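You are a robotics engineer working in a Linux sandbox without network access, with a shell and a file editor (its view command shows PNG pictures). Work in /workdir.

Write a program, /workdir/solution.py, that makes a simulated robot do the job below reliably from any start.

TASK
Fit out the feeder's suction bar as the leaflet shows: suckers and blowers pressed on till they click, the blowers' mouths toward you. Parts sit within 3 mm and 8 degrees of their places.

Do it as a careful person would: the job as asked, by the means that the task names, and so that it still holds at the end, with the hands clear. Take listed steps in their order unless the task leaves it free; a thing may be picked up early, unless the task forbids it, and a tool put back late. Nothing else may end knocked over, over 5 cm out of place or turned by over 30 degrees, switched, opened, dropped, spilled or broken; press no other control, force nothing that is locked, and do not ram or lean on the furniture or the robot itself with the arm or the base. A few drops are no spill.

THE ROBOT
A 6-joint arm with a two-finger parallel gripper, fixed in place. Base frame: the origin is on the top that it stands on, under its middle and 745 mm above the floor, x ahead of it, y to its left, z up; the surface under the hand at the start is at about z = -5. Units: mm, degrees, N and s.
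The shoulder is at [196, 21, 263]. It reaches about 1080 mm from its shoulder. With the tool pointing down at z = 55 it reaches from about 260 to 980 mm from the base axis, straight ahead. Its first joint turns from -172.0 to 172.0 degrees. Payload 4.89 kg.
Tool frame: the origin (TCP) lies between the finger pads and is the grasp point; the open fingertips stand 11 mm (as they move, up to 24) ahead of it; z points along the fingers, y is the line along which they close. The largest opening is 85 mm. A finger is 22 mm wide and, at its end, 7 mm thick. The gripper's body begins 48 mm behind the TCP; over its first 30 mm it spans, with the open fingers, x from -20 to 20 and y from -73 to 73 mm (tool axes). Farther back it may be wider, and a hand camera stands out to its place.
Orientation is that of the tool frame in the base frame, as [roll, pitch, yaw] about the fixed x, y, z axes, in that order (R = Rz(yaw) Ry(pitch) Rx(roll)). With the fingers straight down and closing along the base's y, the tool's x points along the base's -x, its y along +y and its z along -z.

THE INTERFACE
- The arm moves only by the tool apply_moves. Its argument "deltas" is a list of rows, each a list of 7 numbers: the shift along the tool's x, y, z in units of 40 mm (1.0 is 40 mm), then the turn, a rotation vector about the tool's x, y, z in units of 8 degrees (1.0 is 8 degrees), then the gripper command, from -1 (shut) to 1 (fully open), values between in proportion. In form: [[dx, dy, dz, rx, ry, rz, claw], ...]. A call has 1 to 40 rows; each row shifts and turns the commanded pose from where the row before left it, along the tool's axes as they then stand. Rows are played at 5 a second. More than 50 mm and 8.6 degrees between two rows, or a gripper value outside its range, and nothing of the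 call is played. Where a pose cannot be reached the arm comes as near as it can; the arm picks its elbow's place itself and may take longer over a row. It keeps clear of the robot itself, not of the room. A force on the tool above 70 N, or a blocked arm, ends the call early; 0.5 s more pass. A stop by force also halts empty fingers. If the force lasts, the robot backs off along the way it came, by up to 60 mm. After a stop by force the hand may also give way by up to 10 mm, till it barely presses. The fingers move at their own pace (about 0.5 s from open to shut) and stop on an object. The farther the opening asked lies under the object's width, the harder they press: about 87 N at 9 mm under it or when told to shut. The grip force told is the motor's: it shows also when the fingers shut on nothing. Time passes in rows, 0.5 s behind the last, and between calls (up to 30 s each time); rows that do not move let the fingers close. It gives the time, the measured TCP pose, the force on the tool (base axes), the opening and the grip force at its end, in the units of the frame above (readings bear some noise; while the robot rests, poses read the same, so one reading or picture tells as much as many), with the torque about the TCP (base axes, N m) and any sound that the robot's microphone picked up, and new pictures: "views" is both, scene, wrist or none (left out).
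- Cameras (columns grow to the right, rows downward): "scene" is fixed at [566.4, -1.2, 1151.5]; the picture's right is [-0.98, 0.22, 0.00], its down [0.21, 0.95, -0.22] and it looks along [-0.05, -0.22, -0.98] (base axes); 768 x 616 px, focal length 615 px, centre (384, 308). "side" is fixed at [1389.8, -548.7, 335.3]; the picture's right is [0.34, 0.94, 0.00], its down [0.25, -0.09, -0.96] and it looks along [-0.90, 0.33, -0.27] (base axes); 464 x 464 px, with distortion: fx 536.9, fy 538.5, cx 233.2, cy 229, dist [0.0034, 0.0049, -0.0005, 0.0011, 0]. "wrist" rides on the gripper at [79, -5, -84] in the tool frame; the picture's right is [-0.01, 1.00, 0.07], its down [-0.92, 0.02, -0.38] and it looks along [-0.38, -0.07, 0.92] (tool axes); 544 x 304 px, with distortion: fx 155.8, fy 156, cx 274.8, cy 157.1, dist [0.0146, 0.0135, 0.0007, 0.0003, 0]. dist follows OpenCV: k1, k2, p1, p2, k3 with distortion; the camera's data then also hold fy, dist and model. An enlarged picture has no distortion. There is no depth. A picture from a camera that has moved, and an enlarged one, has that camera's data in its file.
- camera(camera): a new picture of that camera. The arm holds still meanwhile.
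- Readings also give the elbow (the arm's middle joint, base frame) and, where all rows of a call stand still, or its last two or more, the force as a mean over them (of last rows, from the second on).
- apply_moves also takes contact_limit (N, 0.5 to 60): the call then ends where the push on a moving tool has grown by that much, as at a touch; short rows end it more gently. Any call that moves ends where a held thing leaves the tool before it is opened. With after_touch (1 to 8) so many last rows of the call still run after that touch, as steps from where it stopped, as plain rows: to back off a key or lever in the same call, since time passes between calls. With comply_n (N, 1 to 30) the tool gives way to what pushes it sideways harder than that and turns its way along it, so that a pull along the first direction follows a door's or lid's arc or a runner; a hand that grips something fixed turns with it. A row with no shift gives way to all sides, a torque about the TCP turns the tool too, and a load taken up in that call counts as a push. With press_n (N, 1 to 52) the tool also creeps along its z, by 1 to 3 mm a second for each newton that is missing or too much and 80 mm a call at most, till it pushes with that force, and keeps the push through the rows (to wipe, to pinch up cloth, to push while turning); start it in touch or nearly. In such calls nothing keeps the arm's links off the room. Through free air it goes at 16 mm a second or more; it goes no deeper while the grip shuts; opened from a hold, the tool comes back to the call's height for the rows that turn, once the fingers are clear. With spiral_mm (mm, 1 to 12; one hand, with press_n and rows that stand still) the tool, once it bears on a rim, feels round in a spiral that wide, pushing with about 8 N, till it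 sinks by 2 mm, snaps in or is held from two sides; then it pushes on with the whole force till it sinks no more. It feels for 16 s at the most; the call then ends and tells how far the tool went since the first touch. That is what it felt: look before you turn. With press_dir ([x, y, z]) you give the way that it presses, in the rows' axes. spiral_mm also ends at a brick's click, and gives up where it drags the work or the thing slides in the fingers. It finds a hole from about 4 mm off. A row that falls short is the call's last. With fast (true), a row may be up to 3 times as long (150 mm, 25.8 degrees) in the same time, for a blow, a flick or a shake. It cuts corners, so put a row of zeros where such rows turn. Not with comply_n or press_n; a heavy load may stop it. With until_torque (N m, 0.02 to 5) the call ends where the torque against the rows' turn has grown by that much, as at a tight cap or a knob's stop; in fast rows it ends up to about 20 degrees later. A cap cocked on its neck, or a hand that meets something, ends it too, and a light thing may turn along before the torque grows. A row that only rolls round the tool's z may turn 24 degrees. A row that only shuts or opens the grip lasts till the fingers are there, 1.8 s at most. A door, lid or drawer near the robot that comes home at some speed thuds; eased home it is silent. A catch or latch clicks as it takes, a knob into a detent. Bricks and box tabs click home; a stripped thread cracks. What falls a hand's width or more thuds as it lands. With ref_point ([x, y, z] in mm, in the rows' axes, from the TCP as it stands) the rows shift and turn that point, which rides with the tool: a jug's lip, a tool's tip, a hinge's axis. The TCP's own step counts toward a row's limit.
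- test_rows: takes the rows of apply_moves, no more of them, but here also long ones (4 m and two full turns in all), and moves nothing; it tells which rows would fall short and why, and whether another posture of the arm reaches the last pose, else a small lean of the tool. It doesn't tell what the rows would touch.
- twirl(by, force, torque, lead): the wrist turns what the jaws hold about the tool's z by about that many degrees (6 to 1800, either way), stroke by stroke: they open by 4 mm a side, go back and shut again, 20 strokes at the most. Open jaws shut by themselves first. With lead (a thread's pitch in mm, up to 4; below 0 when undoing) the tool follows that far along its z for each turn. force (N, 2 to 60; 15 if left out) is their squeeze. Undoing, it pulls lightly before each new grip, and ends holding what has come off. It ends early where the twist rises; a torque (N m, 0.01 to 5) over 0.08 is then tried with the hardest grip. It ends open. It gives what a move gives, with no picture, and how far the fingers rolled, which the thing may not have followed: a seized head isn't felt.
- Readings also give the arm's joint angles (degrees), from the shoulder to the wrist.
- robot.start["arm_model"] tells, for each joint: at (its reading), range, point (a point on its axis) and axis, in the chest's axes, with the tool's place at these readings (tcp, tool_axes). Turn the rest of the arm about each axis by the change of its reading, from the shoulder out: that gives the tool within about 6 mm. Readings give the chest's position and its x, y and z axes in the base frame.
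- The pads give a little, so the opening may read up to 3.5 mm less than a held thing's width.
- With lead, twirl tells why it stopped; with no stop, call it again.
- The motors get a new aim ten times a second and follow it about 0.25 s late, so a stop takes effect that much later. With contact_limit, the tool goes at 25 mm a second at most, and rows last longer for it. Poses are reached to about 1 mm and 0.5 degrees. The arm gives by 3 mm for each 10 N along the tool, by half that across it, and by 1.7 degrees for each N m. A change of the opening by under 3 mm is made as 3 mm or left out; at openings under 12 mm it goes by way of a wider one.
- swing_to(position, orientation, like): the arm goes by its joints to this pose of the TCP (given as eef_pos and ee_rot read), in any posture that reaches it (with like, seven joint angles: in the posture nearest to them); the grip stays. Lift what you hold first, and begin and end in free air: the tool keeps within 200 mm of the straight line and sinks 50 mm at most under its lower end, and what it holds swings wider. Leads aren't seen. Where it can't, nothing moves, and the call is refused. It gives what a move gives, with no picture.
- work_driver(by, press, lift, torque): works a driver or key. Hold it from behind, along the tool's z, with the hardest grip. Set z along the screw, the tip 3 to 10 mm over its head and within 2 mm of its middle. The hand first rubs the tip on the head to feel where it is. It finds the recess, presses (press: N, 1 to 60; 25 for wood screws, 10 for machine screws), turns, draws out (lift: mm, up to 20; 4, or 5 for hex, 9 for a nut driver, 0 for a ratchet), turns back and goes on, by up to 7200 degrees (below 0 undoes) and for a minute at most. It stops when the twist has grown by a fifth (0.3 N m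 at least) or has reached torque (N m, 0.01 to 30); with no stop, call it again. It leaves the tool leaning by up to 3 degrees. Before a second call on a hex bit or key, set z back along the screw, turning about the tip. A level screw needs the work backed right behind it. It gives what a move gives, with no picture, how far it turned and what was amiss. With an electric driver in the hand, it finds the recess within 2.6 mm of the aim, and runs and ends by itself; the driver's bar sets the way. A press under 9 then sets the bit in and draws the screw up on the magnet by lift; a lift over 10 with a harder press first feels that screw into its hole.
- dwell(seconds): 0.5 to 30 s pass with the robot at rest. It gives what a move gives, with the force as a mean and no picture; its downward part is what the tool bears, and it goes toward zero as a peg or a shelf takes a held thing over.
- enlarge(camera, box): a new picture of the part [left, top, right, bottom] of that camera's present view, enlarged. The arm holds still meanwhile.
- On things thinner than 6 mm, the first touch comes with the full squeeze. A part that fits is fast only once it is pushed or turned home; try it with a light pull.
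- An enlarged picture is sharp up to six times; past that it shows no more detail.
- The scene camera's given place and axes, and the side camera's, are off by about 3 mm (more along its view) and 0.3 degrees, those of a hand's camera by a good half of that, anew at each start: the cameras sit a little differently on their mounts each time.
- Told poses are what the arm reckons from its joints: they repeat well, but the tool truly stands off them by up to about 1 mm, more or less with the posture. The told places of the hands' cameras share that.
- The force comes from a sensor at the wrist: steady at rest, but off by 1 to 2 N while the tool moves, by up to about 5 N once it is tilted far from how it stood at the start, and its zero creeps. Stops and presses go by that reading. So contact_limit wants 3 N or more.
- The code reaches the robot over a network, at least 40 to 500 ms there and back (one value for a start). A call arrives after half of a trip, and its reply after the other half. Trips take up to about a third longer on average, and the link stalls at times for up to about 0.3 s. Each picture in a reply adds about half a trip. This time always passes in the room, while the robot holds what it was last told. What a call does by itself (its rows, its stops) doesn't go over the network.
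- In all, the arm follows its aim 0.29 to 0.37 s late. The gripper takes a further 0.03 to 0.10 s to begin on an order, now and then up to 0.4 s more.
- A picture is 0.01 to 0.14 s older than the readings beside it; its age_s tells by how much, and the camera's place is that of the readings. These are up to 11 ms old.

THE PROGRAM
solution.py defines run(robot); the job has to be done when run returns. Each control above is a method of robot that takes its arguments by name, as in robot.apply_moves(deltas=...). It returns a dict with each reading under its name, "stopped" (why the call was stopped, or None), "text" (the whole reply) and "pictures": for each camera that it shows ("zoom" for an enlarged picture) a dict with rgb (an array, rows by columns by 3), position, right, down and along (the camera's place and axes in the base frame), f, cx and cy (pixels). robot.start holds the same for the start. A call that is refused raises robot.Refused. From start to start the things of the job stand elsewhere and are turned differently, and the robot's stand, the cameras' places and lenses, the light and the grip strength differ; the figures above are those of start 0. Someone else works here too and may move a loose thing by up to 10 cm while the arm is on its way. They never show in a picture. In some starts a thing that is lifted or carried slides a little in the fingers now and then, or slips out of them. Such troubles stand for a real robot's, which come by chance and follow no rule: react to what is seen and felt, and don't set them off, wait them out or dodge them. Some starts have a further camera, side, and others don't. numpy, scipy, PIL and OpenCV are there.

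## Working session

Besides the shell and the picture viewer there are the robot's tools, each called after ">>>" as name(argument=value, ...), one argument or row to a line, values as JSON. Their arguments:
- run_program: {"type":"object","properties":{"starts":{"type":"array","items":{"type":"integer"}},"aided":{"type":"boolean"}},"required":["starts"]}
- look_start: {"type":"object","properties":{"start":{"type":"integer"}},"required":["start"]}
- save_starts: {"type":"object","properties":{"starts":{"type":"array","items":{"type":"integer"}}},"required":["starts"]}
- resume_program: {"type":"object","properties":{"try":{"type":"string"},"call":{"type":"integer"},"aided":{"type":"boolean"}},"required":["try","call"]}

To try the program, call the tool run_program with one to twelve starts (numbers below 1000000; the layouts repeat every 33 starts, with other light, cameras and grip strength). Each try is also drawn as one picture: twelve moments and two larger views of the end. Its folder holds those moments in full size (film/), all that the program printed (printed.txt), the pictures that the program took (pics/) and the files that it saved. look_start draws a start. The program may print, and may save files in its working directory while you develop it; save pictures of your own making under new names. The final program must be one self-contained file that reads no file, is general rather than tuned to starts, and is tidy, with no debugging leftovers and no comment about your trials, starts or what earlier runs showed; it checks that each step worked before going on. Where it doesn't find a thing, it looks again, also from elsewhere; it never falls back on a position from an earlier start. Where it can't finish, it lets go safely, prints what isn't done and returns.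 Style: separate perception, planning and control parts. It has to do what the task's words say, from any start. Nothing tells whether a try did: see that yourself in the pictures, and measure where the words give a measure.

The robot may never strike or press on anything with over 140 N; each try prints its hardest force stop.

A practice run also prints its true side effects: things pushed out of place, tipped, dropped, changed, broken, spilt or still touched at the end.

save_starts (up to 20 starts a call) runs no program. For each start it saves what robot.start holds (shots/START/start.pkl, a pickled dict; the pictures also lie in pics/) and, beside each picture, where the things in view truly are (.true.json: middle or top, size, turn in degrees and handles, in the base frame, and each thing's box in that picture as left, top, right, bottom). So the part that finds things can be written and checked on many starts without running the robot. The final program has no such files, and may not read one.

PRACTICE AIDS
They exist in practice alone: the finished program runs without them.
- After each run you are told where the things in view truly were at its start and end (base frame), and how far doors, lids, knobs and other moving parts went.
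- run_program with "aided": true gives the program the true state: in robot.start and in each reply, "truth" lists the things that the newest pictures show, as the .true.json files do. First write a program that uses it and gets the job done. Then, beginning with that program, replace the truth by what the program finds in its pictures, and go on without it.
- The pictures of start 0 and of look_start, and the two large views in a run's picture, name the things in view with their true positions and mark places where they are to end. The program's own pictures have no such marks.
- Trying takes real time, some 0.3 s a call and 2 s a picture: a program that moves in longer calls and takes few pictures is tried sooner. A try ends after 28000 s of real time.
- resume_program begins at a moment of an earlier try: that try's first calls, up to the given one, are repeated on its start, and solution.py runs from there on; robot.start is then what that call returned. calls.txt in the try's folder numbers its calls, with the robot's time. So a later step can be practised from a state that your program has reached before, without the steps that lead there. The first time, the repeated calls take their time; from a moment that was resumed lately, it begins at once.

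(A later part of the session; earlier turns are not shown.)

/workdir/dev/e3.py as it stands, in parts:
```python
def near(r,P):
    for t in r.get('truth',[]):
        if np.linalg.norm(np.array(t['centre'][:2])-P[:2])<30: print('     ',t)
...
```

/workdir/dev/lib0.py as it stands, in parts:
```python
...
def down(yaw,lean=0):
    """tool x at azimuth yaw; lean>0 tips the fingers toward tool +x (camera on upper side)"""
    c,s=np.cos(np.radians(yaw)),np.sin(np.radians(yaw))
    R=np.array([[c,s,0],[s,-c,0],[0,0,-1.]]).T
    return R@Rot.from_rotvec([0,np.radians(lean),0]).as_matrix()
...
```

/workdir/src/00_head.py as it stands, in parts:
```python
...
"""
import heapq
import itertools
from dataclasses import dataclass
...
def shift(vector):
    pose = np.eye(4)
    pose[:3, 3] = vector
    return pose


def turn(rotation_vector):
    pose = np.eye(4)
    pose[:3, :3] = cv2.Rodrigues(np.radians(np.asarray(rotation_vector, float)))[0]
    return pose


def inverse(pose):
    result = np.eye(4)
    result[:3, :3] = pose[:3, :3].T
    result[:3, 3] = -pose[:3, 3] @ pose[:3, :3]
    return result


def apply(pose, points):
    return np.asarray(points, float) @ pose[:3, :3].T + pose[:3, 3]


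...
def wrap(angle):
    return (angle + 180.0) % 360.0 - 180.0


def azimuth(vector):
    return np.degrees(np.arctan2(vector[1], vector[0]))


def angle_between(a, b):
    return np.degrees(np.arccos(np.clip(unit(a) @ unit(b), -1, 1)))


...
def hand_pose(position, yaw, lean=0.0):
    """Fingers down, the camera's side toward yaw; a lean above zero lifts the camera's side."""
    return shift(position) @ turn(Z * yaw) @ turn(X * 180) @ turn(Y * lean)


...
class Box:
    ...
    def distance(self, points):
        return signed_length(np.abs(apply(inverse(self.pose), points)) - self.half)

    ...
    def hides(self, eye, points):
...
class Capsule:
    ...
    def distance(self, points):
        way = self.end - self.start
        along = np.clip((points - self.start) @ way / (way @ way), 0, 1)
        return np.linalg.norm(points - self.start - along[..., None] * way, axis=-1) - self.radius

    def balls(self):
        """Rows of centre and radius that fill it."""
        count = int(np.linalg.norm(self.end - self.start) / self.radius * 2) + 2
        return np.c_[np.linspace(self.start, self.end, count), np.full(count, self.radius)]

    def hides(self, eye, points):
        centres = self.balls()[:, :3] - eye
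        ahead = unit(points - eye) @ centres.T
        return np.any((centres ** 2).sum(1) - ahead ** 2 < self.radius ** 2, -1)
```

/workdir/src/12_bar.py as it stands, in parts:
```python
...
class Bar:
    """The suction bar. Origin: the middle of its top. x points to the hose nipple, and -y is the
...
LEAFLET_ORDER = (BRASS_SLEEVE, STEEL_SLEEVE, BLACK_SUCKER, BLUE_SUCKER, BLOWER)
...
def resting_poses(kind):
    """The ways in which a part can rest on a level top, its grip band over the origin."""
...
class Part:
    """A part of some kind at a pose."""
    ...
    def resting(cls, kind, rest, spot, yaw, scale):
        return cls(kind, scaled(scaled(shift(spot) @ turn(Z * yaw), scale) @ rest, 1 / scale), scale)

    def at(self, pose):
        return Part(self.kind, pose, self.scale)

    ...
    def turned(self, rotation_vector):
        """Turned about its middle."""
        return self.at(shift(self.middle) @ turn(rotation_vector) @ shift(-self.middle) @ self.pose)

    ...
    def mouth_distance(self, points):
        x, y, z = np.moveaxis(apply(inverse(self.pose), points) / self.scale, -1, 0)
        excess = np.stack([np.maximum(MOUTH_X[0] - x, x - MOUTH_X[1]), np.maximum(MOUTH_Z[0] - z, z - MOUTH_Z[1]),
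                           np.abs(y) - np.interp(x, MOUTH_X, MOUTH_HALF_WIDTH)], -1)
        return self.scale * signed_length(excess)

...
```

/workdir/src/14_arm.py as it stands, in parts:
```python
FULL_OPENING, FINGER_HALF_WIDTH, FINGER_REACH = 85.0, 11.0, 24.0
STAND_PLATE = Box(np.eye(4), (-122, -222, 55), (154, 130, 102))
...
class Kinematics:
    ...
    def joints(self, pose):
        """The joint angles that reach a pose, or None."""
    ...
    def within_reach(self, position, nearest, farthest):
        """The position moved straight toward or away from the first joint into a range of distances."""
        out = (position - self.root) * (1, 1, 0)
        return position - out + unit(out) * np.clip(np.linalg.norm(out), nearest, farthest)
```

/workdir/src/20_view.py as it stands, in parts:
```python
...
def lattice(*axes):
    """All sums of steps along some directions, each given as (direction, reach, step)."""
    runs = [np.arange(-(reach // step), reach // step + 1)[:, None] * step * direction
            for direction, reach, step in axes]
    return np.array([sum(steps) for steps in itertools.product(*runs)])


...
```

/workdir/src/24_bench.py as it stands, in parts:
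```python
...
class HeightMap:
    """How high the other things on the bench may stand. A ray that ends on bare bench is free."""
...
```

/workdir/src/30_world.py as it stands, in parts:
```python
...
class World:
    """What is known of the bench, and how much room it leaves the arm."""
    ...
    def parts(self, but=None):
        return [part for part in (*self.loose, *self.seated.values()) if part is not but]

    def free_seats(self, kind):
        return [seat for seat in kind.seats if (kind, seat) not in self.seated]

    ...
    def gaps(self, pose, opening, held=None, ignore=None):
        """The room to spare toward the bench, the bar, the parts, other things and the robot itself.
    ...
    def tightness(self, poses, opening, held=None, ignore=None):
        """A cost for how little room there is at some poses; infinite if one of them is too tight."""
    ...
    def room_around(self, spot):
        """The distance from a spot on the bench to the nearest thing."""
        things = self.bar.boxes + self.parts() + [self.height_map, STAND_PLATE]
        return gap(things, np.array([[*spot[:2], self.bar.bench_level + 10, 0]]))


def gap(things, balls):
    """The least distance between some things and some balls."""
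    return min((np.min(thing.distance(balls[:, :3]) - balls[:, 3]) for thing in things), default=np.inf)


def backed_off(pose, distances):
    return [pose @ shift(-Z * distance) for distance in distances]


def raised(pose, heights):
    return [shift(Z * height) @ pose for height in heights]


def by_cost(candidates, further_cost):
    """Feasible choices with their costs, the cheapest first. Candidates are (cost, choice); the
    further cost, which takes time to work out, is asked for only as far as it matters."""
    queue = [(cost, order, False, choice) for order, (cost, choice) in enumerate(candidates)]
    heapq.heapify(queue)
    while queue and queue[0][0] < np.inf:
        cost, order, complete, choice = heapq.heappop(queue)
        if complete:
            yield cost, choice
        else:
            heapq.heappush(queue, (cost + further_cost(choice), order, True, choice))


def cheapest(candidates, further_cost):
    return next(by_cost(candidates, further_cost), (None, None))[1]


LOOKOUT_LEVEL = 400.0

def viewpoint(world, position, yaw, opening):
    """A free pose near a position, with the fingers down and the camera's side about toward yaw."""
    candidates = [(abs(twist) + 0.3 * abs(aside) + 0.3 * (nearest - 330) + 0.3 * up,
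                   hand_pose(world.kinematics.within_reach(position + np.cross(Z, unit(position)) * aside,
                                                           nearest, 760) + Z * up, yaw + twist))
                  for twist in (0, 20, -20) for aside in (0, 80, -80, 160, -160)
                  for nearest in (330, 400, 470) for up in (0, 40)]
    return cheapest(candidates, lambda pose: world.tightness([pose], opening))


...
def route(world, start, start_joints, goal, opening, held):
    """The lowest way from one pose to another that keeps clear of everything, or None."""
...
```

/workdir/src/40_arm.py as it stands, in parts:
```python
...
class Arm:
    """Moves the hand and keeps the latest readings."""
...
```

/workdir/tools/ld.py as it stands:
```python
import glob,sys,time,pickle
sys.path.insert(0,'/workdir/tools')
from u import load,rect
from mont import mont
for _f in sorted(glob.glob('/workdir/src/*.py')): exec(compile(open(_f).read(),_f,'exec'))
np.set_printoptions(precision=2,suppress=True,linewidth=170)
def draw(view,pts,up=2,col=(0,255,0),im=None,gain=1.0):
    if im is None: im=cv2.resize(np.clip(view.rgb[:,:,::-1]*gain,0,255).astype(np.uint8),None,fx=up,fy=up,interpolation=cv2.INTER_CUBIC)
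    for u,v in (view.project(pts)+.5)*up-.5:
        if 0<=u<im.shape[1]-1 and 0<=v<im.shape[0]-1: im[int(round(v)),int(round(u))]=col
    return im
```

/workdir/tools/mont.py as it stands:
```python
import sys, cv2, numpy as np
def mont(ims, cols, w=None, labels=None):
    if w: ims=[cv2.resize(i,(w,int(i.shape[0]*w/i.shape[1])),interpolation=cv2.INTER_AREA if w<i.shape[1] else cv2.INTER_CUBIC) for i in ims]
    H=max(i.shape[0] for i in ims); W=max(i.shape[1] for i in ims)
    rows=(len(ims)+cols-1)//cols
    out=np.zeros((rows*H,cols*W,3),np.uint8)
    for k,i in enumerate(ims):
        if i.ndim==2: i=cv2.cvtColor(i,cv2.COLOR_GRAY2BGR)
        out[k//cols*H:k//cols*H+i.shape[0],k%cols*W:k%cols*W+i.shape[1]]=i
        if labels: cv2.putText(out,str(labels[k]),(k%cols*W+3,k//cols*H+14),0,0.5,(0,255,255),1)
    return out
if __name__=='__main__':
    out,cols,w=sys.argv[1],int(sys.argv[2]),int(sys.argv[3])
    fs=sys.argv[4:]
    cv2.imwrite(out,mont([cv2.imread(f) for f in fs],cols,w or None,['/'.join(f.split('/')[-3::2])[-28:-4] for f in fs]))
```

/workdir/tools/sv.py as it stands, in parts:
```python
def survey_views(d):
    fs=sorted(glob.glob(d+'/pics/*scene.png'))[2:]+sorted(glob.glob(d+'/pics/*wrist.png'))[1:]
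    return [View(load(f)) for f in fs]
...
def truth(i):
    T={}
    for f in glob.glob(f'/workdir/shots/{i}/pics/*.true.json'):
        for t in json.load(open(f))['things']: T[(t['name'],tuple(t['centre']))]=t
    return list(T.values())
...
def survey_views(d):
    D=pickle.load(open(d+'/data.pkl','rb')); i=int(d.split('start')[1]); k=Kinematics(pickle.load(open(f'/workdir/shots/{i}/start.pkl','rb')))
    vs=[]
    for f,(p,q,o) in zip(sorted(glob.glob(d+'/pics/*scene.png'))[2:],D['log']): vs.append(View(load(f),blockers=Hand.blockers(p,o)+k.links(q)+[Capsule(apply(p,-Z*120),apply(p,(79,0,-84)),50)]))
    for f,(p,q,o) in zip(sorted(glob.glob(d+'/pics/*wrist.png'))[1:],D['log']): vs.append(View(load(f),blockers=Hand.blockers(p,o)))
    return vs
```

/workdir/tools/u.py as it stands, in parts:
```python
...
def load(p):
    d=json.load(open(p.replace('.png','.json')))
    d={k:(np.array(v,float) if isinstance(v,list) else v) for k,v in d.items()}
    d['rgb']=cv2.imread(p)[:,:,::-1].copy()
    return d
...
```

```bash
cd /workdir && sed -e 's/\["joints allow.*//' -e 's/M \[[^]]*\]//' -e "s/\['mean force.*\]',//" runs/004_start0/printed.txt | grep -v "112.0, -311" | cut -c1-190 | sed -n '25,50p'; cat runs/004_start0/calls.txt | head -5
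```

```text
 t 35.6 p [ 629.7 -335.8  139.9] err [ 0.7  0.2 -0.1] [ 0.   0.1 -0. ] F [0.0, 0.4, 0.0]  op 55.5 0.0  []
 t 36.6 p [ 629.5 -335.7   64.7] err [ 0.5  0.3 -0.3] [0. 0. 0.] F [0.1, 0.2, 0.4]  op 55.5 0.2  []
 t 37.7 p [ 629.1 -335.2   24. ] err [0.1 0.8 0. ] [0. 0. 0.] F [0.1, 0.0, 0.1]  op 55.5 0.1  []
grip t 39.3 p [ 629.1 -335.3   25.2] err [0.1 0.7 1.2] [-0.1 -0.  -0. ] F [-0.1, 0.4, 3.2]  op 28.8 5.8  []
 t 40.5 p [ 629.6 -335.   139.7] err [ 0.6  1.  -0.3] [-0.1 -0.1  0. ] F [0.0, -0.5, 0.0]  op 28.8 5.3  []
 t 42.0 p [ 662.5 -246.4  140. ] err [0.7 0.8 0. ] [ 0.  -0.1  0. ] F [-0.2, 0.0, 0.4]  op 28.8 5.0  []
 t 42.8 p [ 662.3 -246.1  108.2] err [0.5 1.1 0.2] [0. 0. 0.] F [0.3, 0.4, 0.6]  op 33.2 30.2  []
      {'name': 'big black sucker', 'centre': [662.0, -247.0, 89.0], 'size': [35.0, 35.0, 22.0], 'yaw': -65.0, 'tilt': 0, 'foot_top_z': [78.0, 100.0]}
touch t 44.8 p [ 662.3 -246.9  102.8] err [ 0.5  0.3 15.8] [0. 0. 0.] F [0.2, 0.0, 0.7]  op 35.3 36.0 stopped in row 6: the force on the tool changed by as much as was aske []
      {'name': 'big black sucker', 'centre': [662.0, -248.0, 84.0], 'size': [35.0, 35.0, 22.0], 'yaw': -65.0, 'tilt': 0, 'foot_top_z': [73.0, 95.0]}
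step t 46.0 p [ 662.3 -247.   102.6] err [ 0.  -0.1  0.8] [ 0.  -0.1  0. ] F [-0.3, -0.1, 2.8]  op 35.3 35.7  []
step t 47.3 p [ 662.1 -247.3  102.4] err [-0.2 -0.4  1.6] [ 0.  -0.1  0. ] F [-1.0, 0.2, 5.0]  op 35.3 36.2  []
step t 48.5 p [ 662.1 -247.2  102.3] err [-0.2 -0.3  2.5] [ 0.1 -0.2  0. ] F [-1.5, -1.6, 5.1]  op 35.3 36.1  []
step t 49.7 p [ 661.9 -247.3   99.9] err [-0.4 -0.4  1.1] [-0.  -0.2  0. ] F [-1.0, -2.4, 1.9]  op 35.3 36.1  []
step t 51.0 p [ 661.7 -247.3   98. ] err [-0.6 -0.4  0.2] [-0.  -0.2  0. ] F [-0.9, -2.6, 1.5]  op 35.3 35.8  []
step t 52.2 p [ 661.8 -247.3   97.2] err [-0.5 -0.4  0.4] [-0.  -0.2  0. ] F [-0.7, -2.7, 1.5]  op 35.3 35.9  []
step t 53.4 p [ 661.8 -247.3   97.1] err [-0.5 -0.4  1.3] [-0.  -0.2  0. ] F [-0.9, -2.6, 3.2]  op 35.3 35.9  []
step t 54.6 p [ 661.8 -247.3   97.1] err [-0.5 -0.4  2.3] [-0.  -0.2  0. ] F [-1.7, -2.2, 5.3]  op 35.3 36.1  []
step t 55.9 p [ 661.9 -247.4   97. ] err [-0.4 -0.5  3.2] [-0.  -0.2  0. ] F [-2.3, -1.6, 7.6]  op 35.3 36.2  []
step t 57.1 p [ 662.  -247.4   96.9] err [-0.3 -0.5  4.1] [-0.  -0.2  0. ] F [-2.8, -1.3, 9.6]  op 35.3 36.2  []
step t 58.3 p [ 661.8 -247.7   96. ] err [-0.5 -0.8  4.2] [-0.1 -0.1  0. ] F [-4.3, -1.9, 10.6]  op 35.3 36.3  ['heard: snap']
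step t 59.5 p [ 661.7 -247.7   96. ] err [-0.6 -0.8  5.2] [-0.1 -0.1  0. ] F [-3.9, -0.9, 12.4]  op 35.3 36.3  []
step t 60.8 p [ 661.8 -247.7   96. ] err [-0.5 -0.8  6.2] [-0.1 -0.1  0. ] F [-4.6, -0.5, 14.6]  op 35.3 36.4  []
step t 62.0 p [ 661.8 -247.7   96. ] err [-0.5 -0.8  7.2] [-0.1 -0.1  0. ] F [-5.3, -0.1, 16.9]  op 35.3 35.7  []
step t 63.2 p [ 661.8 -247.7   96. ] err [-0.5 -0.8  8.2] [-0.1 -0.1  0. ] F [-5.8, 0.2, 19.0]  op 35.3 36.0  []
step t 64.4 p [ 661.8 -247.7   96. ] err [-0.5 -0.8  9.2] [ 0.  -0.1  0. ] F [-6.8, 0.8, 21.5]  op 35.3 35.8  []
1 2.8 s apply_moves
2 5.8 s apply_moves
3 7.4 s apply_moves
4 8.4 s apply_moves
5 8.5 s enlarge
```

```bash
cd /workdir && python3 - <<'EOF'
import re
p='src/30_world.py'
s=open(p).read()
a=s.index('def by_cost'); b=s.index('LOOKOUT_LEVEL =')
s=s[:a]+'''def cheapest(candidates, further_cost, enough=40):
    """The cheapest of some (cost, choice), or (inf, None). A further cost, which takes time to work
    out, is added to the most promising ones until enough of them have proved feasible."""
    best = (np.inf, None)
    for cost, choice in sorted(candidates, key=lambda candidate: candidate[0]):
        if cost >= best[0] or enough == 0:
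            break
        cost += further_cost(choice)
        enough -= cost < np.inf
        if cost < best[0]:
            best = (cost, choice)
    return best


'''+s[b:]
s=s.replace("return cheapest(candidates, lambda pose: world.tightness([pose], opening))","return cheapest(candidates, lambda pose: world.tightness([pose], opening))[1]")
open(p,'w').write(s)
p='src/00_head.py'
s=open(p).read().replace('import heapq\n','')
open(p,'w').write(s)
EOF
cat > src/32_plans.py <<'EOF'
HOVER = 55.0             # the hand comes in and leaves along its fingers by this much
LIFT = 45.0              # a part goes straight up from the bench, and down to it, by this much
STAND_OFF = 25.0         # a part waits so far over its seat that the camera sees both
LEAST_ENGAGEMENT = 5.0
LEANS = (0, -10, 10, -20, 20, -30, 30, -37, 40, 50, 57)


@dataclass
class Grasp:
    part: Part
    pose: np.ndarray     # of the hand
    width: float         # of the part between the pads
    opening: float       # on the way to it
    flipped: bool = False

    @property
    def hover(self):
        return self.pose @ shift(-Z * HOVER)

    @cached_property
    def held(self):
        """The part in tool axes; flipped, a part with two like ends has the other one as its top."""
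        part = self.part.turned(self.part.pose[:3, 0] * 180 * self.flipped)
        return part.at(inverse(self.pose) @ part.pose)

    def moved_to(self, part):
        """The same grasp of a part that was seen anew, or None if that rests in another way."""
        if abs(part.pose[2, :3] @ self.part.pose[2, :3] - 1) > 0.01:
            return None
        yaw = 0.0 if abs(part.axis[2]) > 0.9 else wrap(azimuth(part.axis) - azimuth(self.part.axis))
        reversed_ = part.kind.reversible and abs(yaw) > 90
        motion = shift(part.grip_point) @ turn(Z * (yaw + 180 * reversed_)) @ shift(-self.part.grip_point)
        return Grasp(part, motion @ self.pose, self.width, self.opening, self.flipped != reversed_)


@dataclass
class Placement:
    pose: np.ndarray     # of the hand when it lets go
    opening: float       # to let go
    descent: float       # length of the straight way down to it
    seat: Seat = None    # none on the bench
    short: float = 0.0   # of the part being home


@dataclass
class Stroke:
    """Work on a part that is on the bar: the hand comes in to the first pose and leaves from the last."""
    poses: list
    opening: float


def pad_contact(held):
    """The length of a part's widest band that lies between the pads."""
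    z = np.arange(0.25, held.kind.height, 0.5)
    band = apply(held.frame, z[np.interp(z, *zip(*held.kind.outline)) >= held.kind.grip[1], None] * Z)
    return 0.5 * np.sum((np.abs(band[:, 0]) < FINGER_HALF_WIDTH - 1.5) & (band[:, 2] < FINGER_REACH - 0.5))


def clears_mouth(hand, held, openings):
    """Whether the fingers can come in and shut without touching a blower's mouth."""
    if not held.kind.has_mouth:
        return True
    fingers = np.vstack([hand.balls(opening)[:, :3] for opening in openings])
    fingers = fingers[fingers[:, 2] > -20] - Z * np.array([0, 1.25, 2.5, 3.75, 10])[:, None, None]
    return held.mouth_distance(fingers).min() > 0.6


def fingertip_edge(pose):
    """The middle of the lower edge of the fingertips."""
    return min(apply(pose, [(side * FINGER_HALF_WIDTH, 0, FINGER_REACH) for side in (1, -1)]), key=lambda p: p[2])


def hand_on(point, yaw, lean, side, depth, floor):
    """The hand with a point so deep between its fingertips, but no lower than a floor allows."""
    pose = hand_pose(point, yaw, lean) @ shift((side, 0, depth - FINGER_REACH))
    return shift(Z * max(floor + (1.3 if lean else 2.5) - fingertip_edge(pose)[2], 0)) @ pose


def effort(world, start, goal):
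    """A cost for the way from one pose to another; infinite if that is out of reach."""
    a, b = world.kinematics.joints(start), world.kinematics.joints(goal)
    if b is None:
        return np.inf
    return 0.02 * np.linalg.norm(goal[:3, 3] - start[:3, 3]) + (0 if a is None else 0.04 * abs(b[-1] - a[-1]))


def grasp_candidates(world, part):
    """Grasps across a part's axis, with a cost for how awkward they are."""
    floor, kind = world.bar.bench_level, part.kind
    if abs(part.axis[2]) > 0.9:
        ahead = azimuth((part if kind.has_mouth else world.bar).pose[:3, 0])
        best_lean = 0 if part.axis[2] > 0 else 37
        holds = [(abs(abs(lean) - best_lean) + 2 * abs(side) + 9 - depth, False,
                  hand_on(part.grip_point, ahead + yaw, lean, side, depth, floor))
                 for yaw in range(0, 360, 15) for lean in LEANS for side, depth in ((0, 9), (5, 9), (-5, 9), (0, 2))]
    else:
        best_lean = 0 if kind.soft else 30
        holds = [(abs(abs(lean) - best_lean) / 2 + abs(along - 8 * kind.has_mouth) / 2, end < 0,
                  hand_on(part.grip_point + part.axis * end * along, azimuth(part.axis) + yaw, lean, 0, 8, floor))
                 for end in (1, -1)[:1 + kind.reversible] for yaw in (0, 180) for lean in LEANS
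                 for along in (range(-2, 9) if kind.has_mouth else (0, 3, 6))]
    for cost, flipped, pose in holds:
        for spare, more in ((7, 0),) if kind.has_mouth else ((12, 0), (5, 8)):
            yield cost + more, Grasp(part, pose, part.width, part.width + spare, flipped)


def endwise_candidates(world, part):
    """Grasps of a lying part by its two ends. They only serve to bring it into the open."""
    low, high = part.kind.outline[0][0], part.kind.height
    middle, length = apply(part.frame, Z * (low + high) / 2), (high - low) * part.scale
    if abs(part.axis[2]) < 0.9:
        for yaw, lean, side in itertools.product((90, -90), LEANS, (0, 5, -5)):
            pose = hand_on(middle, azimuth(part.axis) + yaw, lean, side, 8, world.bar.bench_level)
            yield 30 + abs(lean) + abs(side), Grasp(part, pose, length, length + 8 + 12 * part.kind.soft)


def grasp_cost(world, grasp):
    if pad_contact(grasp.held) < 5 or not clears_mouth(world.hand, grasp.held, (grasp.width, grasp.opening)):
        return np.inf
    cost = world.tightness(backed_off(grasp.pose, (0, 12, 30, HOVER)), grasp.opening, ignore=grasp.part)
    if cost < np.inf:
        eye = apply(grasp.hover, world.hand.eye)
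        hidden = np.any([thing.hides(eye, grasp.part.points) for thing in world.near(grasp.part, 80)], 0)
        cost += 40 * np.mean(hidden) + 0.3 * world.tightness(raised(grasp.pose, (12, 28, LIFT)), grasp.width,
                                                             ignore=grasp.part)
    return cost


def seat_candidates(world, held, seat):
    """Ways to bring a held part down on a seat. What stays short of home slides or is pressed down."""
    kind, bar = held.kind, world.bar
    home, travel = bar.home(kind, seat), kind.travel * bar.scale
    square = azimuth(bar.pose[:3, 0]) - azimuth((home @ inverse(held.pose))[:3, 1])
    shortfalls = np.unique(np.minimum((0, 2, 4, 5.5, 7, 8.5, 12, 18, 24), travel - LEAST_ENGAGEMENT))
    for spin, short in itertools.product(range(0, 360, 15), shortfalls):
        pose = shift(Z * short) @ home @ turn(Z * (square + spin)) @ inverse(held.pose)
        for spare, more in ((7, 0),) if kind.has_mouth else ((9, 0), (3.5, 6)):
            yield short + more, Placement(pose, held.width + spare, travel - short + STAND_OFF, seat, short)


def bench_candidates(world, held, width, rests):
    """Ways to set a held part down in the open, so that it comes to rest in one of some ways."""
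    def miss(rest, lean):
        up, wanted = (hand_pose(0 * Z, 0, lean) @ held.pose)[2, :3], rest[2, :3]
        if held.kind.has_mouth:
            return angle_between(up, wanted)
        return abs(angle_between(np.abs(up) if held.kind.reversible else up, Z) - angle_between(wanted, Z))

    spots = apply(world.bar.pose, lattice((X, 240, 40), (Y, 240, 40))) * (1, 1, 0) + Z * world.bar.bench_level
    places = sorted(((max(110 - world.room_around(spot), 0)
                      + np.linalg.norm(world.kinematics.within_reach(spot, 440, 700) - spot), spot) for spot in spots),
                    key=lambda place: place[0])
    for rank, rest in enumerate(rests):
        for lean in range(-38, 62, 2):
            if miss(rest, lean) < (3 if abs(rest[2, 2]) > 0.9 else 30):
                for (cost, spot), yaw in itertools.product(places[:8], range(0, 360, 30)):
                    pose = hand_pose(spot, yaw, lean) @ shift(-held.middle)
                    lowest = min(apply(pose, held.points)[:, 2].min(), fingertip_edge(pose)[2] - 1.3)
                    yield (cost + 50 * rank + 2 * miss(rest, lean) + 0.2 * abs(lean),
                           Placement(shift(Z * (spot[2] - lowest)) @ pose, width + 7, LIFT))


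def placement_cost(world, held, placement):
    pose = placement.pose
    cost = world.tightness(backed_off(pose, (0, 15, HOVER)), placement.opening)
    if cost < np.inf:
        cost += 0.3 * world.tightness(raised(pose, (placement.descent / 2, placement.descent)), held.width)
        neighbours = [part for (_, seat), part in world.seated.items() if seat != placement.seat]
        if gap(neighbours, np.c_[apply(pose, held.points), np.ones(len(held.points))]) < 0:
            return np.inf
    return cost


def best_placement(world, held, start, candidates):
    return cheapest([(cost + effort(world, start, placement.pose), placement) for cost, placement in candidates],
                    lambda placement: placement_cost(world, held, placement))


def plan_seating(world, held, start):
    """The cost and the best way of bringing a held part on a free seat."""
    return best_placement(world, held, start, [candidate for seat in world.free_seats(held.kind)
                                               for candidate in seat_candidates(world, held, seat)])


def plan_set_down(world, held, width, start):
    """The cost and the best way of putting a held part back on the bench, if possible the right way up."""
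    return best_placement(world, held, start, bench_candidates(world, held, width, resting_poses(held.kind)))


def plan_grasp(world, part, start, for_seat):
    """The best grasp of a part to bring it either on a seat or into the open, or None."""
    onward_costs = {}

    def further_cost(grasp):
        key = (round(grasp.width), *np.round(grasp.held.middle / 2), *np.round(grasp.held.axis * 12))
        cost = grasp_cost(world, grasp) if onward_costs.get(key, 0) < np.inf else np.inf
        if cost < np.inf and key not in onward_costs:
            onward_costs[key] = (plan_seating(world, grasp.held, grasp.pose) if for_seat
                                 else plan_set_down(world, grasp.held, grasp.width, grasp.pose))[0]
        return cost + onward_costs.get(key, 0)

    candidates = [*grasp_candidates(world, part), *(() if for_seat else endwise_candidates(world, part))]
    return cheapest([(cost + effort(world, start, grasp.pose), grasp) for cost, grasp in candidates], further_cost)[1]


def best_stroke(world, part, start, candidates):
    def further_cost(stroke):
        poses = stroke.poses + [pose for end in {0, len(stroke.poses) - 1}
                                for pose in backed_off(stroke.poses[end], (20, HOVER))]
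        cost = world.tightness(poses, stroke.opening, ignore=part)
        if cost < np.inf and np.ptp([world.kinematics.joints(pose)[-1] for pose in poses]) > 200:
            return np.inf
        return cost

    return cheapest([(cost + effort(world, start, stroke.poses[0]), stroke) for cost, stroke in candidates],
                    further_cost)[1]


def plan_twist(world, part, angle, start):
    """A stroke that turns a blower in its hole by an angle, or by a share of it where room is short."""
    candidates, opening = [], part.width + 7
    for yaw, lean in itertools.product((0, 180), LEANS):
        grip = hand_on(part.top - Z * 6, azimuth(part.pose[:3, 0]) + yaw, lean, 0, 8, -np.inf)
        if clears_mouth(world.hand, part.at(inverse(grip) @ part.pose), (part.width, opening)):
            for share in (1, 0.5, 0.25):
                angles = np.linspace(0, angle * share, int(abs(angle) * share / 7) + 2)
                arc = [shift(part.middle) @ turn(Z * a) @ shift(-part.middle) @ grip for a in angles]
                candidates.append((abs(lean) + 200 * (1 - share), Stroke(arc, opening)))
    return best_stroke(world, part, start, candidates)


def plan_press(world, point, opening, start, part=None):
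    """A stroke that sets the fingertips, or their lower edge if the hand has to lean, on a point."""
    along_bar = azimuth(world.bar.pose[:3, 0])
    return best_stroke(world, part, start, [
        (2 * abs(lean), Stroke([hand_pose(point, along_bar + yaw, lean)
                                @ shift((FINGER_HALF_WIDTH * np.sign(lean), 0, -FINGER_REACH))], opening))
        for yaw in range(0, 360, 15) for lean in range(-30, 31, 6)])


EOF
python3 - <<'EOF'
p='/workdir/src/30_world.py'
s=open(p).read()
s=s.replace('''    def free_seats(self, kind):''','''    def near(self, part, reach):
        """The other parts and the pieces of the bar that are within some reach of a part."""
        return [thing for thing in self.parts(part) + self.bar.boxes if thing.distance(part.middle) < reach]

    def free_seats(self, kind):''')
open(p,'w').write(s)
EOF
cat > /tmp/t6.py <<'EOF'
exec(open('tools/ld.py').read()); exec(open('tools/sv.py').read())
def log(*a): pass
bars=pickle.load(open('/tmp/bars.pkl','rb')); bars2=pickle.load(open('/tmp/bars2.pkl','rb'))
print(type(bars),type(bars2)); print(bars[0] if not isinstance(bars,dict) else list(bars.items())[0]); print(list(bars2.items())[0] if isinstance(bars2,dict) else bars2[0])
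for i in (0,1,2):
    print([ (t['centre'],t['yaw'],t['size']) for t in truth(i) if 'blower' in t['name']])
EOF
python3 /tmp/t6.py
```

```text
<class 'dict'> <class 'dict'>
(0, (array([[   1.  ,   -0.01,    0.  ,  530.6 ],
       [   0.01,    1.  ,    0.  , -249.35],
       [   0.  ,    0.  ,    1.  ,   39.62],
       [   0.  ,    0.  ,    0.  ,    1.  ]]), np.float64(0.9903722391736697)))
(0, (array([[  -1.  ,    0.02,    0.  ,  538.67],
       [  -0.02,   -1.  ,    0.  , -250.08],
       [   0.  ,    0.  ,    1.  ,   40.5 ],
       [   0.  ,    0.  ,    0.  ,    1.  ]]), np.float64(0.9856320576233343)))
[([541.0, -192.0, 4.0], -31.0, [22.0, 32.0, 47.0]), ([471.0, -104.0, 4.0], -9.0, [22.0, 32.0, 47.0])]
[([497.0, -242.0, 1.0], 133.0, [22.0, 32.0, 48.0]), ([342.0, -78.0, 1.0], 139.0, [22.0, 32.0, 48.0])]
[([282.0, -358.0, 5.0], 56.0, [21.0, 31.0, 46.0]), ([294.0, -276.0, 5.0], -102.0, [21.0, 31.0, 46.0])]
```

```bash
cd /workdir && cat >> tools/sv.py <<'EOF'

def true_parts(i,bar):
    out=[]
    for t in truth(i):
        k=[k for k in LEAFLET_ORDER if k.name==t['name']]
        if not k: continue
        k=k[0]; c=np.array([*t['centre'][:2],bar.bench_level])
        if k.has_mouth:
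            side=turn(Z*t['yaw'])[:3,0]; ax=np.cross(Z,side)
            ps=[Part.resting(k,r,c+side*7.8-ax*1.8,t['yaw']+90,bar.scale) for r in resting_poses(k)[:2]]
            out.append(min(ps,key=lambda p:p.pose[:3,0]@side))
        else: out.append(Part.resting(k,resting_poses(k)[0],c,0,bar.scale))
    return out
class FakeRobot:
    def __init__(s,i): s.start=pickle.load(open(f'/workdir/shots/{i}/start.pkl','rb'))
def desc(pose,bar):
    return 'yaw %4.0f lean %3.0f'%(wrap(azimuth(pose[:3,1])+90-azimuth(bar.pose[:3,0])),np.degrees(np.arcsin(pose[2,0])))
EOF
cat > /tmp/t6.py <<'EOF'
exec(open('tools/ld.py').read()); exec(open('tools/sv.py').read())
def log(*a): pass
bars2=pickle.load(open('/tmp/bars2.pkl','rb'))
for i in map(int,sys.argv[1:]):
    arm=Arm(FakeRobot(i)); w=World(arm.kinematics,arm.hand); w.bar=bar=Bar(*bars2[i]); w.loose=true_parts(i,bar)
    w.height_map=HeightMap(survey_views(f'runs/006_start{i}'),bar,w.loose,arm.kinematics.root)
    pose=viewpoint(w,bar.centre*(1,1,0)+Z*400,0,30); print('== start',i,len(w.loose))
    def go(goal,opening,held):
        global pose
        t=time.time(); r=route(w,pose,w.kinematics.joints(pose),goal,opening,held); pose=goal
        return 'NO ROUTE' if r is None else 'route %d z%.0f %.1fs'%(len(r),max(p[2,3] for p in r),time.time()-t)
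    for kind in LEAFLET_ORDER:
        for part in [p for p in w.loose if p.kind is kind]:
            t=time.time(); g=plan_grasp(w,part,pose,True); t=time.time()-t
            if g is None:
                t1=time.time(); g=plan_grasp(w,part,pose,False)
                print(kind.colour,part.middle,'NO DIRECT %.1fs %.1fs'%(t,time.time()-t1),g and (desc(g.pose,bar),g.width)); continue
            c0=grasp_cost(w,g); r1=go(g.hover,g.opening,None); w.loose.remove(part); pose=shift(Z*LIFT)@g.pose
            t1=time.time(); c,pl=plan_seating(w,g.held,pose); t1=time.time()-t1
            r2=go(shift(Z*pl.descent)@pl.pose,g.width,g.held); pose=pl.pose@shift(-Z*HOVER)
            print('%-5s'%kind.colour,part.middle[:2].round(),'%.1fs'%t,desc(g.pose,bar),'sp %.0f c %.0f'%(g.opening-g.width,c0),r1,'| seat',pl.seat.x,desc(pl.pose,bar),'short %.1f c %.0f %.1fs'%(pl.short,c,t1),r2)
            p=g.held.at(pl.pose@g.held.pose) if kind.has_mouth else Part(kind,bar.home(kind,pl.seat),bar.scale)
            w.seated[kind,pl.seat]=p
            if kind.has_mouth:
                a=wrap(azimuth(bar.home(kind,pl.seat)[:3,0])-azimuth(p.pose[:3,0])); t=time.time(); s=plan_twist(w,p,a,pose)
                print('      twist %.0f'%a,s and (desc(s.poses[0],bar),desc(s.poses[-1],bar),go(s.poses[0]@shift(-Z*HOVER),s.opening,None)),'%.1fs'%(time.time()-t))
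                p=w.seated[kind,pl.seat]=Part(kind,bar.home(kind,pl.seat),bar.scale)
            if kind.clicks:
                s=plan_press(w,p.top,0 if kind.has_mouth else p.width-10,pose,p)
                if s is None or abs(s.poses[0][2,0])>.01: print('      press',s and desc(s.poses[0],bar))
EOF
(python3 /tmp/t6.py 0 2 > /tmp/o1 2>&1 &  python3 /tmp/t6.py 1 7 > /tmp/o2 2>&1; wait); cat /tmp/o1 /tmp/o2
```

```text
== start 0 10
Traceback (most recent call last):
  File "/tmp/t6.py", line 18, in <module>
    c0=grasp_cost(w,g); r1=go(g.hover,g.opening,None); w.loose.remove(part); pose=shift(Z*LIFT)@g.pose
                           ~~^^^^^^^^^^^^^^^^^^^^^^^^
  File "/tmp/t6.py", line 10, in go
    t=time.time(); r=route(w,pose,w.kinematics.joints(pose),goal,opening,held); pose=goal
                     ~~~~~^^^^^^^^^^^^^^^^^^^^^^^^^^^^^^^^^^^^^^^^^^^^^^^^^^^^
  File "/workdir/src/30_world.py", line 159, in route
    stations = [start_joints] + stations[np.abs(stations[0] - start_joints).max() < 1:]
                                ~~~~~~~~^^^^^^^^^^^^^^^^^^^^^^^^^^^^^^^^^^^^^^^^^^^^^^^
TypeError: slice indices must be integers or None or have an __index__ method
== start 1 10
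Traceback (most recent call last):
  File "/tmp/t6.py", line 18, in <module>
    c0=grasp_cost(w,g); r1=go(g.hover,g.opening,None); w.loose.remove(part); pose=shift(Z*LIFT)@g.pose
                           ~~^^^^^^^^^^^^^^^^^^^^^^^^
  File "/tmp/t6.py", line 10, in go
    t=time.time(); r=route(w,pose,w.kinematics.joints(pose),goal,opening,held); pose=goal
                     ~~~~~^^^^^^^^^^^^^^^^^^^^^^^^^^^^^^^^^^^^^^^^^^^^^^^^^^^^
  File "/workdir/src/30_world.py", line 159, in route
    stations = [start_joints] + stations[np.abs(stations[0] - start_joints).max() < 1:]
                                ~~~~~~~~^^^^^^^^^^^^^^^^^^^^^^^^^^^^^^^^^^^^^^^^^^^^^^^
TypeError: slice indices must be integers or None or have an __index__ method
```

```bash
cd /workdir && sed -i 's/stations\[np.abs(stations\[0\] - start_joints).max() < 1:\]/stations[int(np.abs(stations[0] - start_joints).max() < 1):]/' src/30_world.py; export OMP_NUM_THREADS=1 OPENBLAS_NUM_THREADS=1; (python3 /tmp/t6.py 0 2 > /tmp/o1 2>&1 &  python3 /tmp/t6.py 1 7 > /tmp/o2 2>&1; wait); cat /tmp/o1 /tmp/o2
```

```text
== start 0 10
brass [531. -80.] 2.8s yaw -165 lean   0 sp 12 c 0 route 10 z365 0.0s | seat -125 yaw -180 lean   0 short 4.0 c 12 0.3s route 8 z128 0.0s
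brass [ 112. -311.] 2.9s yaw  120 lean -20 sp 12 c 0 route 16 z127 0.1s | seat 125 yaw -180 lean -20 short 5.5 c 16 0.3s route 12 z128 0.0s
steel [ 798. -338.] 2.8s yaw -180 lean  10 sp 12 c 1 route 10 z122 0.0s | seat -25 yaw -180 lean  10 short 4.0 c 15 0.3s route 9 z117 0.0s
steel [ 934. -396.] 5.5s yaw  -90 lean -30 sp 12 c 0 route 17 z162 0.1s | seat 25 yaw  -90 lean -30 short 5.5 c 18 0.5s route 16 z118 0.0s
black [ 629. -336.] 0.3s yaw -105 lean   0 sp 12 c 0 route 5 z109 0.0s | seat -125 yaw  -90 lean   0 short 0.0 c 2 0.0s route 4 z133 0.0s
black [ 336. -355.] 0.3s yaw -120 lean   0 sp 12 c 0 route 10 z146 0.0s | seat 125 yaw -105 lean   0 short 0.0 c 3 0.0s route 5 z133 0.0s
blue  [ 488. -339.] 0.3s yaw -105 lean   0 sp 12 c 0 route 4 z140 0.0s | seat 25 yaw  -90 lean   0 short 0.0 c 2 0.0s route 4 z123 0.0s
blue  [ 366. -296.] 0.4s yaw -105 lean   0 sp 12 c 1 route 5 z135 0.0s | seat -25 yaw  -45 lean   0 short 0.0 c 6 0.1s route 11 z123 0.1s
red   [ 551. -190.] 16.5s yaw   58 lean  30 sp 7 c 0 route 16 z140 0.1s | seat -75 yaw  -75 lean -60 short 8.8 c 32 1.1s route 27 z150 0.2s
      twist 68 ('yaw -158 lean   0', 'yaw  -90 lean   0', 'route 19 z200 0.2s') 0.2s
red   [480. -98.] 17.2s yaw -100 lean -37 sp 7 c 0 route 10 z131 0.0s | seat 75 yaw   90 lean  53 short 8.8 c 38 0.6s route 35 z150 0.2s
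      twist 83 ('yaw    7 lean   0', 'yaw   90 lean   0', 'route 16 z150 0.1s') 0.1s
== start 2 10
brass [ 446. -590.] 1.7s yaw -135 lean   0 sp 12 c 0 route 10 z372 0.0s | seat -125 yaw -135 lean   0 short 2.0 c 11 0.3s route 4 z127 0.0s
brass [ 593. -514.] 2.6s yaw -105 lean   0 sp 12 c 0 route 7 z119 0.0s | seat 125 yaw -180 lean   0 short 4.0 c 18 0.3s route 16 z127 0.0s
steel [ 109. -411.] 5.2s yaw   30 lean   0 sp 12 c 14 route 30 z126 0.1s | seat 25 yaw   45 lean   0 short 4.0 c 12 0.3s route 8 z116 0.0s
steel [ 108. -546.] 2.2s yaw   30 lean   0 sp 12 c 0 route 4 z114 0.0s | seat -25 yaw   45 lean   0 short 4.0 c 12 0.3s route 7 z116 0.0s
black [ 217. -624.] 0.4s yaw  -45 lean   0 sp 12 c 0 route 12 z123 0.0s | seat -125 yaw  -30 lean   0 short 0.0 c 3 0.0s route 6 z131 0.0s
black [ 497. -689.] 0.6s yaw  -30 lean   0 sp 12 c 1 route 5 z143 0.0s | seat 125 yaw  -60 lean   0 short 0.0 c 8 0.0s route 15 z134 0.0s
blue  [ 322. -479.] 0.3s yaw  -75 lean   0 sp 12 c 0 route 5 z141 0.0s | seat -25 yaw  -75 lean   0 short 0.0 c 2 0.0s route 3 z122 0.0s
blue  [ 169. -564.] 0.5s yaw  -90 lean   0 sp 12 c 0 route 4 z128 0.0s | seat 25 yaw  -45 lean   0 short 0.0 c 4 0.1s route 7 z122 0.0s
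red [ 280.66 -347.69    3.67] NO DIRECT 26.0s 16.3s ('yaw    2 lean  30', np.float64(15.41919182441703))
red   [ 299. -285.] 20.2s yaw   24 lean  30 sp 7 c 1 route 10 z132 0.0s | seat -75 yaw  -75 lean -60 short 8.5 c 42 0.9s route 23 z150 0.2s
      twist 68 ('yaw -158 lean   0', 'yaw  -90 lean   0', 'route 19 z200 0.1s') 0.2s
== start 1 10
brass [589. -95.] 2.3s yaw   45 lean   0 sp 12 c 0 route 12 z383 0.0s | seat 125 yaw   45 lean   0 short 2.0 c 12 0.3s route 7 z126 0.0s
brass [414. -93.] 3.5s yaw   90 lean -20 sp 12 c 0 route 8 z121 0.0s | seat -125 yaw   90 lean -20 short 5.5 c 18 0.2s route 13 z126 0.1s
steel [341. 175.] 2.9s yaw   60 lean -10 sp 12 c 2 route 5 z114 0.2s | seat 25 yaw   45 lean -10 short 5.5 c 12 0.3s route 5 z115 0.0s
steel [423. 121.] 1.3s yaw   75 lean  10 sp 12 c 0 route 5 z111 0.0s | seat -25 yaw -120 lean  10 short 4.0 c 16 0.1s route 23 z118 0.0s
black [-11. 399.] 0.5s yaw  -30 lean   0 sp 12 c 0 route 24 z285 0.7s | seat 125 yaw -135 lean   0 short 0.0 c 12 0.0s route 46 z402 0.7s
black [137. 280.] 0.4s yaw  -60 lean  20 sp 12 c 0 route 22 z280 0.8s | seat -125 yaw  -90 lean  20 short 0.0 c 3 0.0s route 6 z130 0.0s
      press yaw  -90 lean  18
blue  [260. -16.] 0.3s yaw -135 lean  30 sp 12 c 0 route 7 z137 0.0s | seat -25 yaw -105 lean  30 short 0.0 c 3 0.0s route 5 z119 0.0s
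      press yaw -120 lean  12
blue  [442. 159.] 1.0s yaw  165 lean  10 sp 12 c 0 route 13 z127 0.0s | seat 25 yaw  165 lean  10 short 0.0 c 4 0.0s route 5 z121 0.0s
      press yaw -180 lean   6
red [ 486.49 -241.14    1.01] NO DIRECT 28.3s 11.3s ('yaw   84 lean -30', np.float64(15.824128491209278))
red [331.45 -78.24   1.01] NO DIRECT 0.2s 4.1s ('yaw -180 lean  10', np.float64(47.47238547362783))
== start 7 10
brass [ 537. -517.] 1.9s yaw   75 lean   0 sp 12 c 0 route 10 z375 0.0s | seat 125 yaw   75 lean   0 short 4.0 c 11 0.3s route 5 z125 0.0s
brass [ 452. -575.] 2.6s yaw  120 lean   0 sp 12 c 1 route 7 z121 0.0s | seat -125 yaw  105 lean   0 short 4.0 c 15 0.3s route 13 z134 0.1s
steel [ 590. -456.] 2.8s yaw  165 lean   0 sp 12 c 0 route 9 z129 0.0s | seat 25 yaw  150 lean   0 short 4.0 c 12 0.3s route 8 z115 0.0s
steel [ 252. -171.] 3.1s yaw  150 lean  20 sp 12 c 0 route 8 z125 0.0s | seat -25 yaw  165 lean  20 short 4.0 c 14 0.3s route 10 z125 0.0s
black [ 351. -154.] 0.3s yaw -180 lean   0 sp 12 c 0 route 7 z115 0.0s | seat -125 yaw  165 lean   0 short 0.0 c 3 0.0s route 6 z130 0.0s
black [169.   -41.     7.26] NO DIRECT 0.8s 0.8s None
blue  [ 343. -250.] 1.2s yaw  120 lean   0 sp 12 c 5 route 7 z144 0.0s | seat -25 yaw  120 lean   0 short 0.0 c 3 0.0s route 9 z152 0.1s
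blue  [ 547. -403.] 0.4s yaw  150 lean   0 sp 12 c 0 route 6 z142 0.0s | seat 25 yaw  150 lean   0 short 0.0 c 4 0.0s route 6 z120 0.0s
red [ 349.06 -433.96    4.44] NO DIRECT 0.5s 6.4s ('yaw  -82 lean   0', np.float64(45.03537138404397))
red [ 488.26 -356.34    4.44] NO DIRECT 19.4s 15.6s ('yaw  141 lean  30', np.float64(15.01179046134799))
```

```bash
cd /workdir && cat > /tmp/t7.py <<'EOF'
exec(open('tools/ld.py').read()); exec(open('tools/sv.py').read())
def log(*a): pass
bars2=pickle.load(open('/tmp/bars2.pkl','rb'))
i=7
arm=Arm(FakeRobot(i)); w=World(arm.kinematics,arm.hand); w.bar=bar=Bar(*bars2[i]); w.loose=true_parts(i,bar)
k=w.kinematics; print(k.root,k.upper,k.fore,k.hand,k.wrist,k.shoulder_side,k.fore_side,k.wrist_side)
w.height_map=HeightMap(survey_views(f'runs/006_start{i}'),bar,w.loose,arm.kinematics.root)
part=[p for p in w.loose if abs(p.middle[0]-169)<2][0]
for yaw in (120,150,180,210):
  for lean in (20,30,40,50,57):
    pose=hand_on(part.grip_point,yaw,lean,0,9,bar.bench_level)
    print(yaw,lean,pad_contact(part.at(inverse(pose)@part.pose)),w.gaps(pose,part.width+12,ignore=part),w.gaps(pose@shift(-Z*55),part.width+12,ignore=part),w.gaps(shift(Z*45)@pose,part.width,ignore=part))
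for i in range(20):
    print(i,[t['centre'][:2] for t in truth(i) if any(k.name==t['name'] for k in LEAFLET_ORDER) and STAND_PLATE.distance(np.array([*t['centre'][:2],80.]))<70],end='; ')
EOF
python3 /tmp/t7.py; python3 - <<'EOF'
import cv2,glob
fs=sorted(glob.glob('/workdir/runs/006_start7/film/*'));print(fs)
EOF
```

```text
[ 60.   -0.1 263.1] 425.0491143536055 392.07210255112716 242.03078000000002 99.98974142518617 138.05725 6.93459000000001 134.03128999999998
120 20 8.0 [-100. -100. -100. -100. -100.] [-100. -100. -100. -100. -100.] [-100. -100. -100. -100. -100.]
120 30 8.0 [-100. -100. -100. -100. -100.] [-100. -100. -100. -100. -100.] [-100. -100. -100. -100. -100.]
120 40 8.0 [-100. -100. -100. -100. -100.] [ 14.    14.    14.    35.   -18.81] [-100. -100. -100. -100. -100.]
120 50 8.0 [  2.99  14.    14.    35.   -32.61] [ 14.    14.    14.    35.   -15.76] [ 14.    14.    14.    35.   -25.75]
120 57 8.0 [  2.89  14.    14.    35.   -28.79] [ 14.    14.    14.    35.   -11.16] [ 14.    14.    14.    35.   -24.46]
150 20 8.0 [-100. -100. -100. -100. -100.] [-100. -100. -100. -100. -100.] [-100. -100. -100. -100. -100.]
150 30 8.0 [-100. -100. -100. -100. -100.] [-100. -100. -100. -100. -100.] [-100. -100. -100. -100. -100.]
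150 40 8.0 [-100. -100. -100. -100. -100.] [14.   14.   14.   35.   10.46] [-100. -100. -100. -100. -100.]
150 50 8.0 [ 2.99 14.   14.   35.   -1.84] [14.   14.   14.   35.   16.82] [ 14.    14.    14.    35.   -15.58]
150 57 8.0 [ 2.89 14.   14.   35.    1.7 ] [14. 14. 14. 35. 20.] [ 14.    14.    14.    35.   -17.21]
180 20 8.0 [-100. -100. -100. -100. -100.] [-100. -100. -100. -100. -100.] [-100. -100. -100. -100. -100.]
180 30 8.0 [-100. -100. -100. -100. -100.] [-100. -100. -100. -100. -100.] [-100. -100. -100. -100. -100.]
180 40 8.0 [-100. -100. -100. -100. -100.] [14. 14. 14. 35. 20.] [-100. -100. -100. -100. -100.]
180 50 8.0 [ 2.99 14.   14.   35.   15.93] [14. 14. 14. 35. 20.] [14.   14.   14.   35.   -7.43]
180 57 8.0 [ 2.89 14.   14.   35.   20.  ] [14. 14. 14. 35. 20.] [14.   14.   14.   35.   -6.97]
210 20 8.0 [-100. -100. -100. -100. -100.] [-100. -100. -100. -100. -100.] [-100. -100. -100. -100. -100.]
210 30 8.0 [-100. -100. -100. -100. -100.] [-100. -100. -100. -100. -100.] [-100. -100. -100. -100. -100.]
210 40 8.0 [-100. -100. -100. -100. -100.] [-100. -100. -100. -100. -100.] [-100. -100. -100. -100. -100.]
210 50 8.0 [-100. -100. -100. -100. -100.] [14.   14.   14.   35.   16.82] [-100. -100. -100. -100. -100.]
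210 57 8.0 [ 2.89 14.   14.   35.    1.7 ] [14. 14. 14. 35. 20.] [ 14.    14.    14.    35.   -17.21]
0 []; 1 []; 2 []; 3 []; 4 []; 5 []; 6 []; 7 [[169.0, -41.0]]; 8 []; 9 []; 10 [[134.0, -232.0]]; 11 []; 12 []; 13 []; 14 []; 15 []; 16 []; 17 []; 18 []; 19 []; ['/workdir/runs/006_start7/film/00_0s.png', '/workdir/runs/006_start7/film/01_1s.png', '/workdir/runs/006_start7/film/02_4s.png', '/workdir/runs/006_start7/film/03_6s.png', '/workdir/runs/006_start7/film/04_9s.png', '/workdir/runs/006_start7/film/05_12s.png', '/workdir/runs/006_start7/film/06_16s.png', '/workdir/runs/006_start7/film/07_21s.png', '/workdir/runs/006_start7/film/08_28s.png', '/workdir/runs/006_start7/film/09_34s.png', '/workdir/runs/006_start7/film/10_39s.png', '/workdir/runs/006_start7/film/11_44s.png']
```

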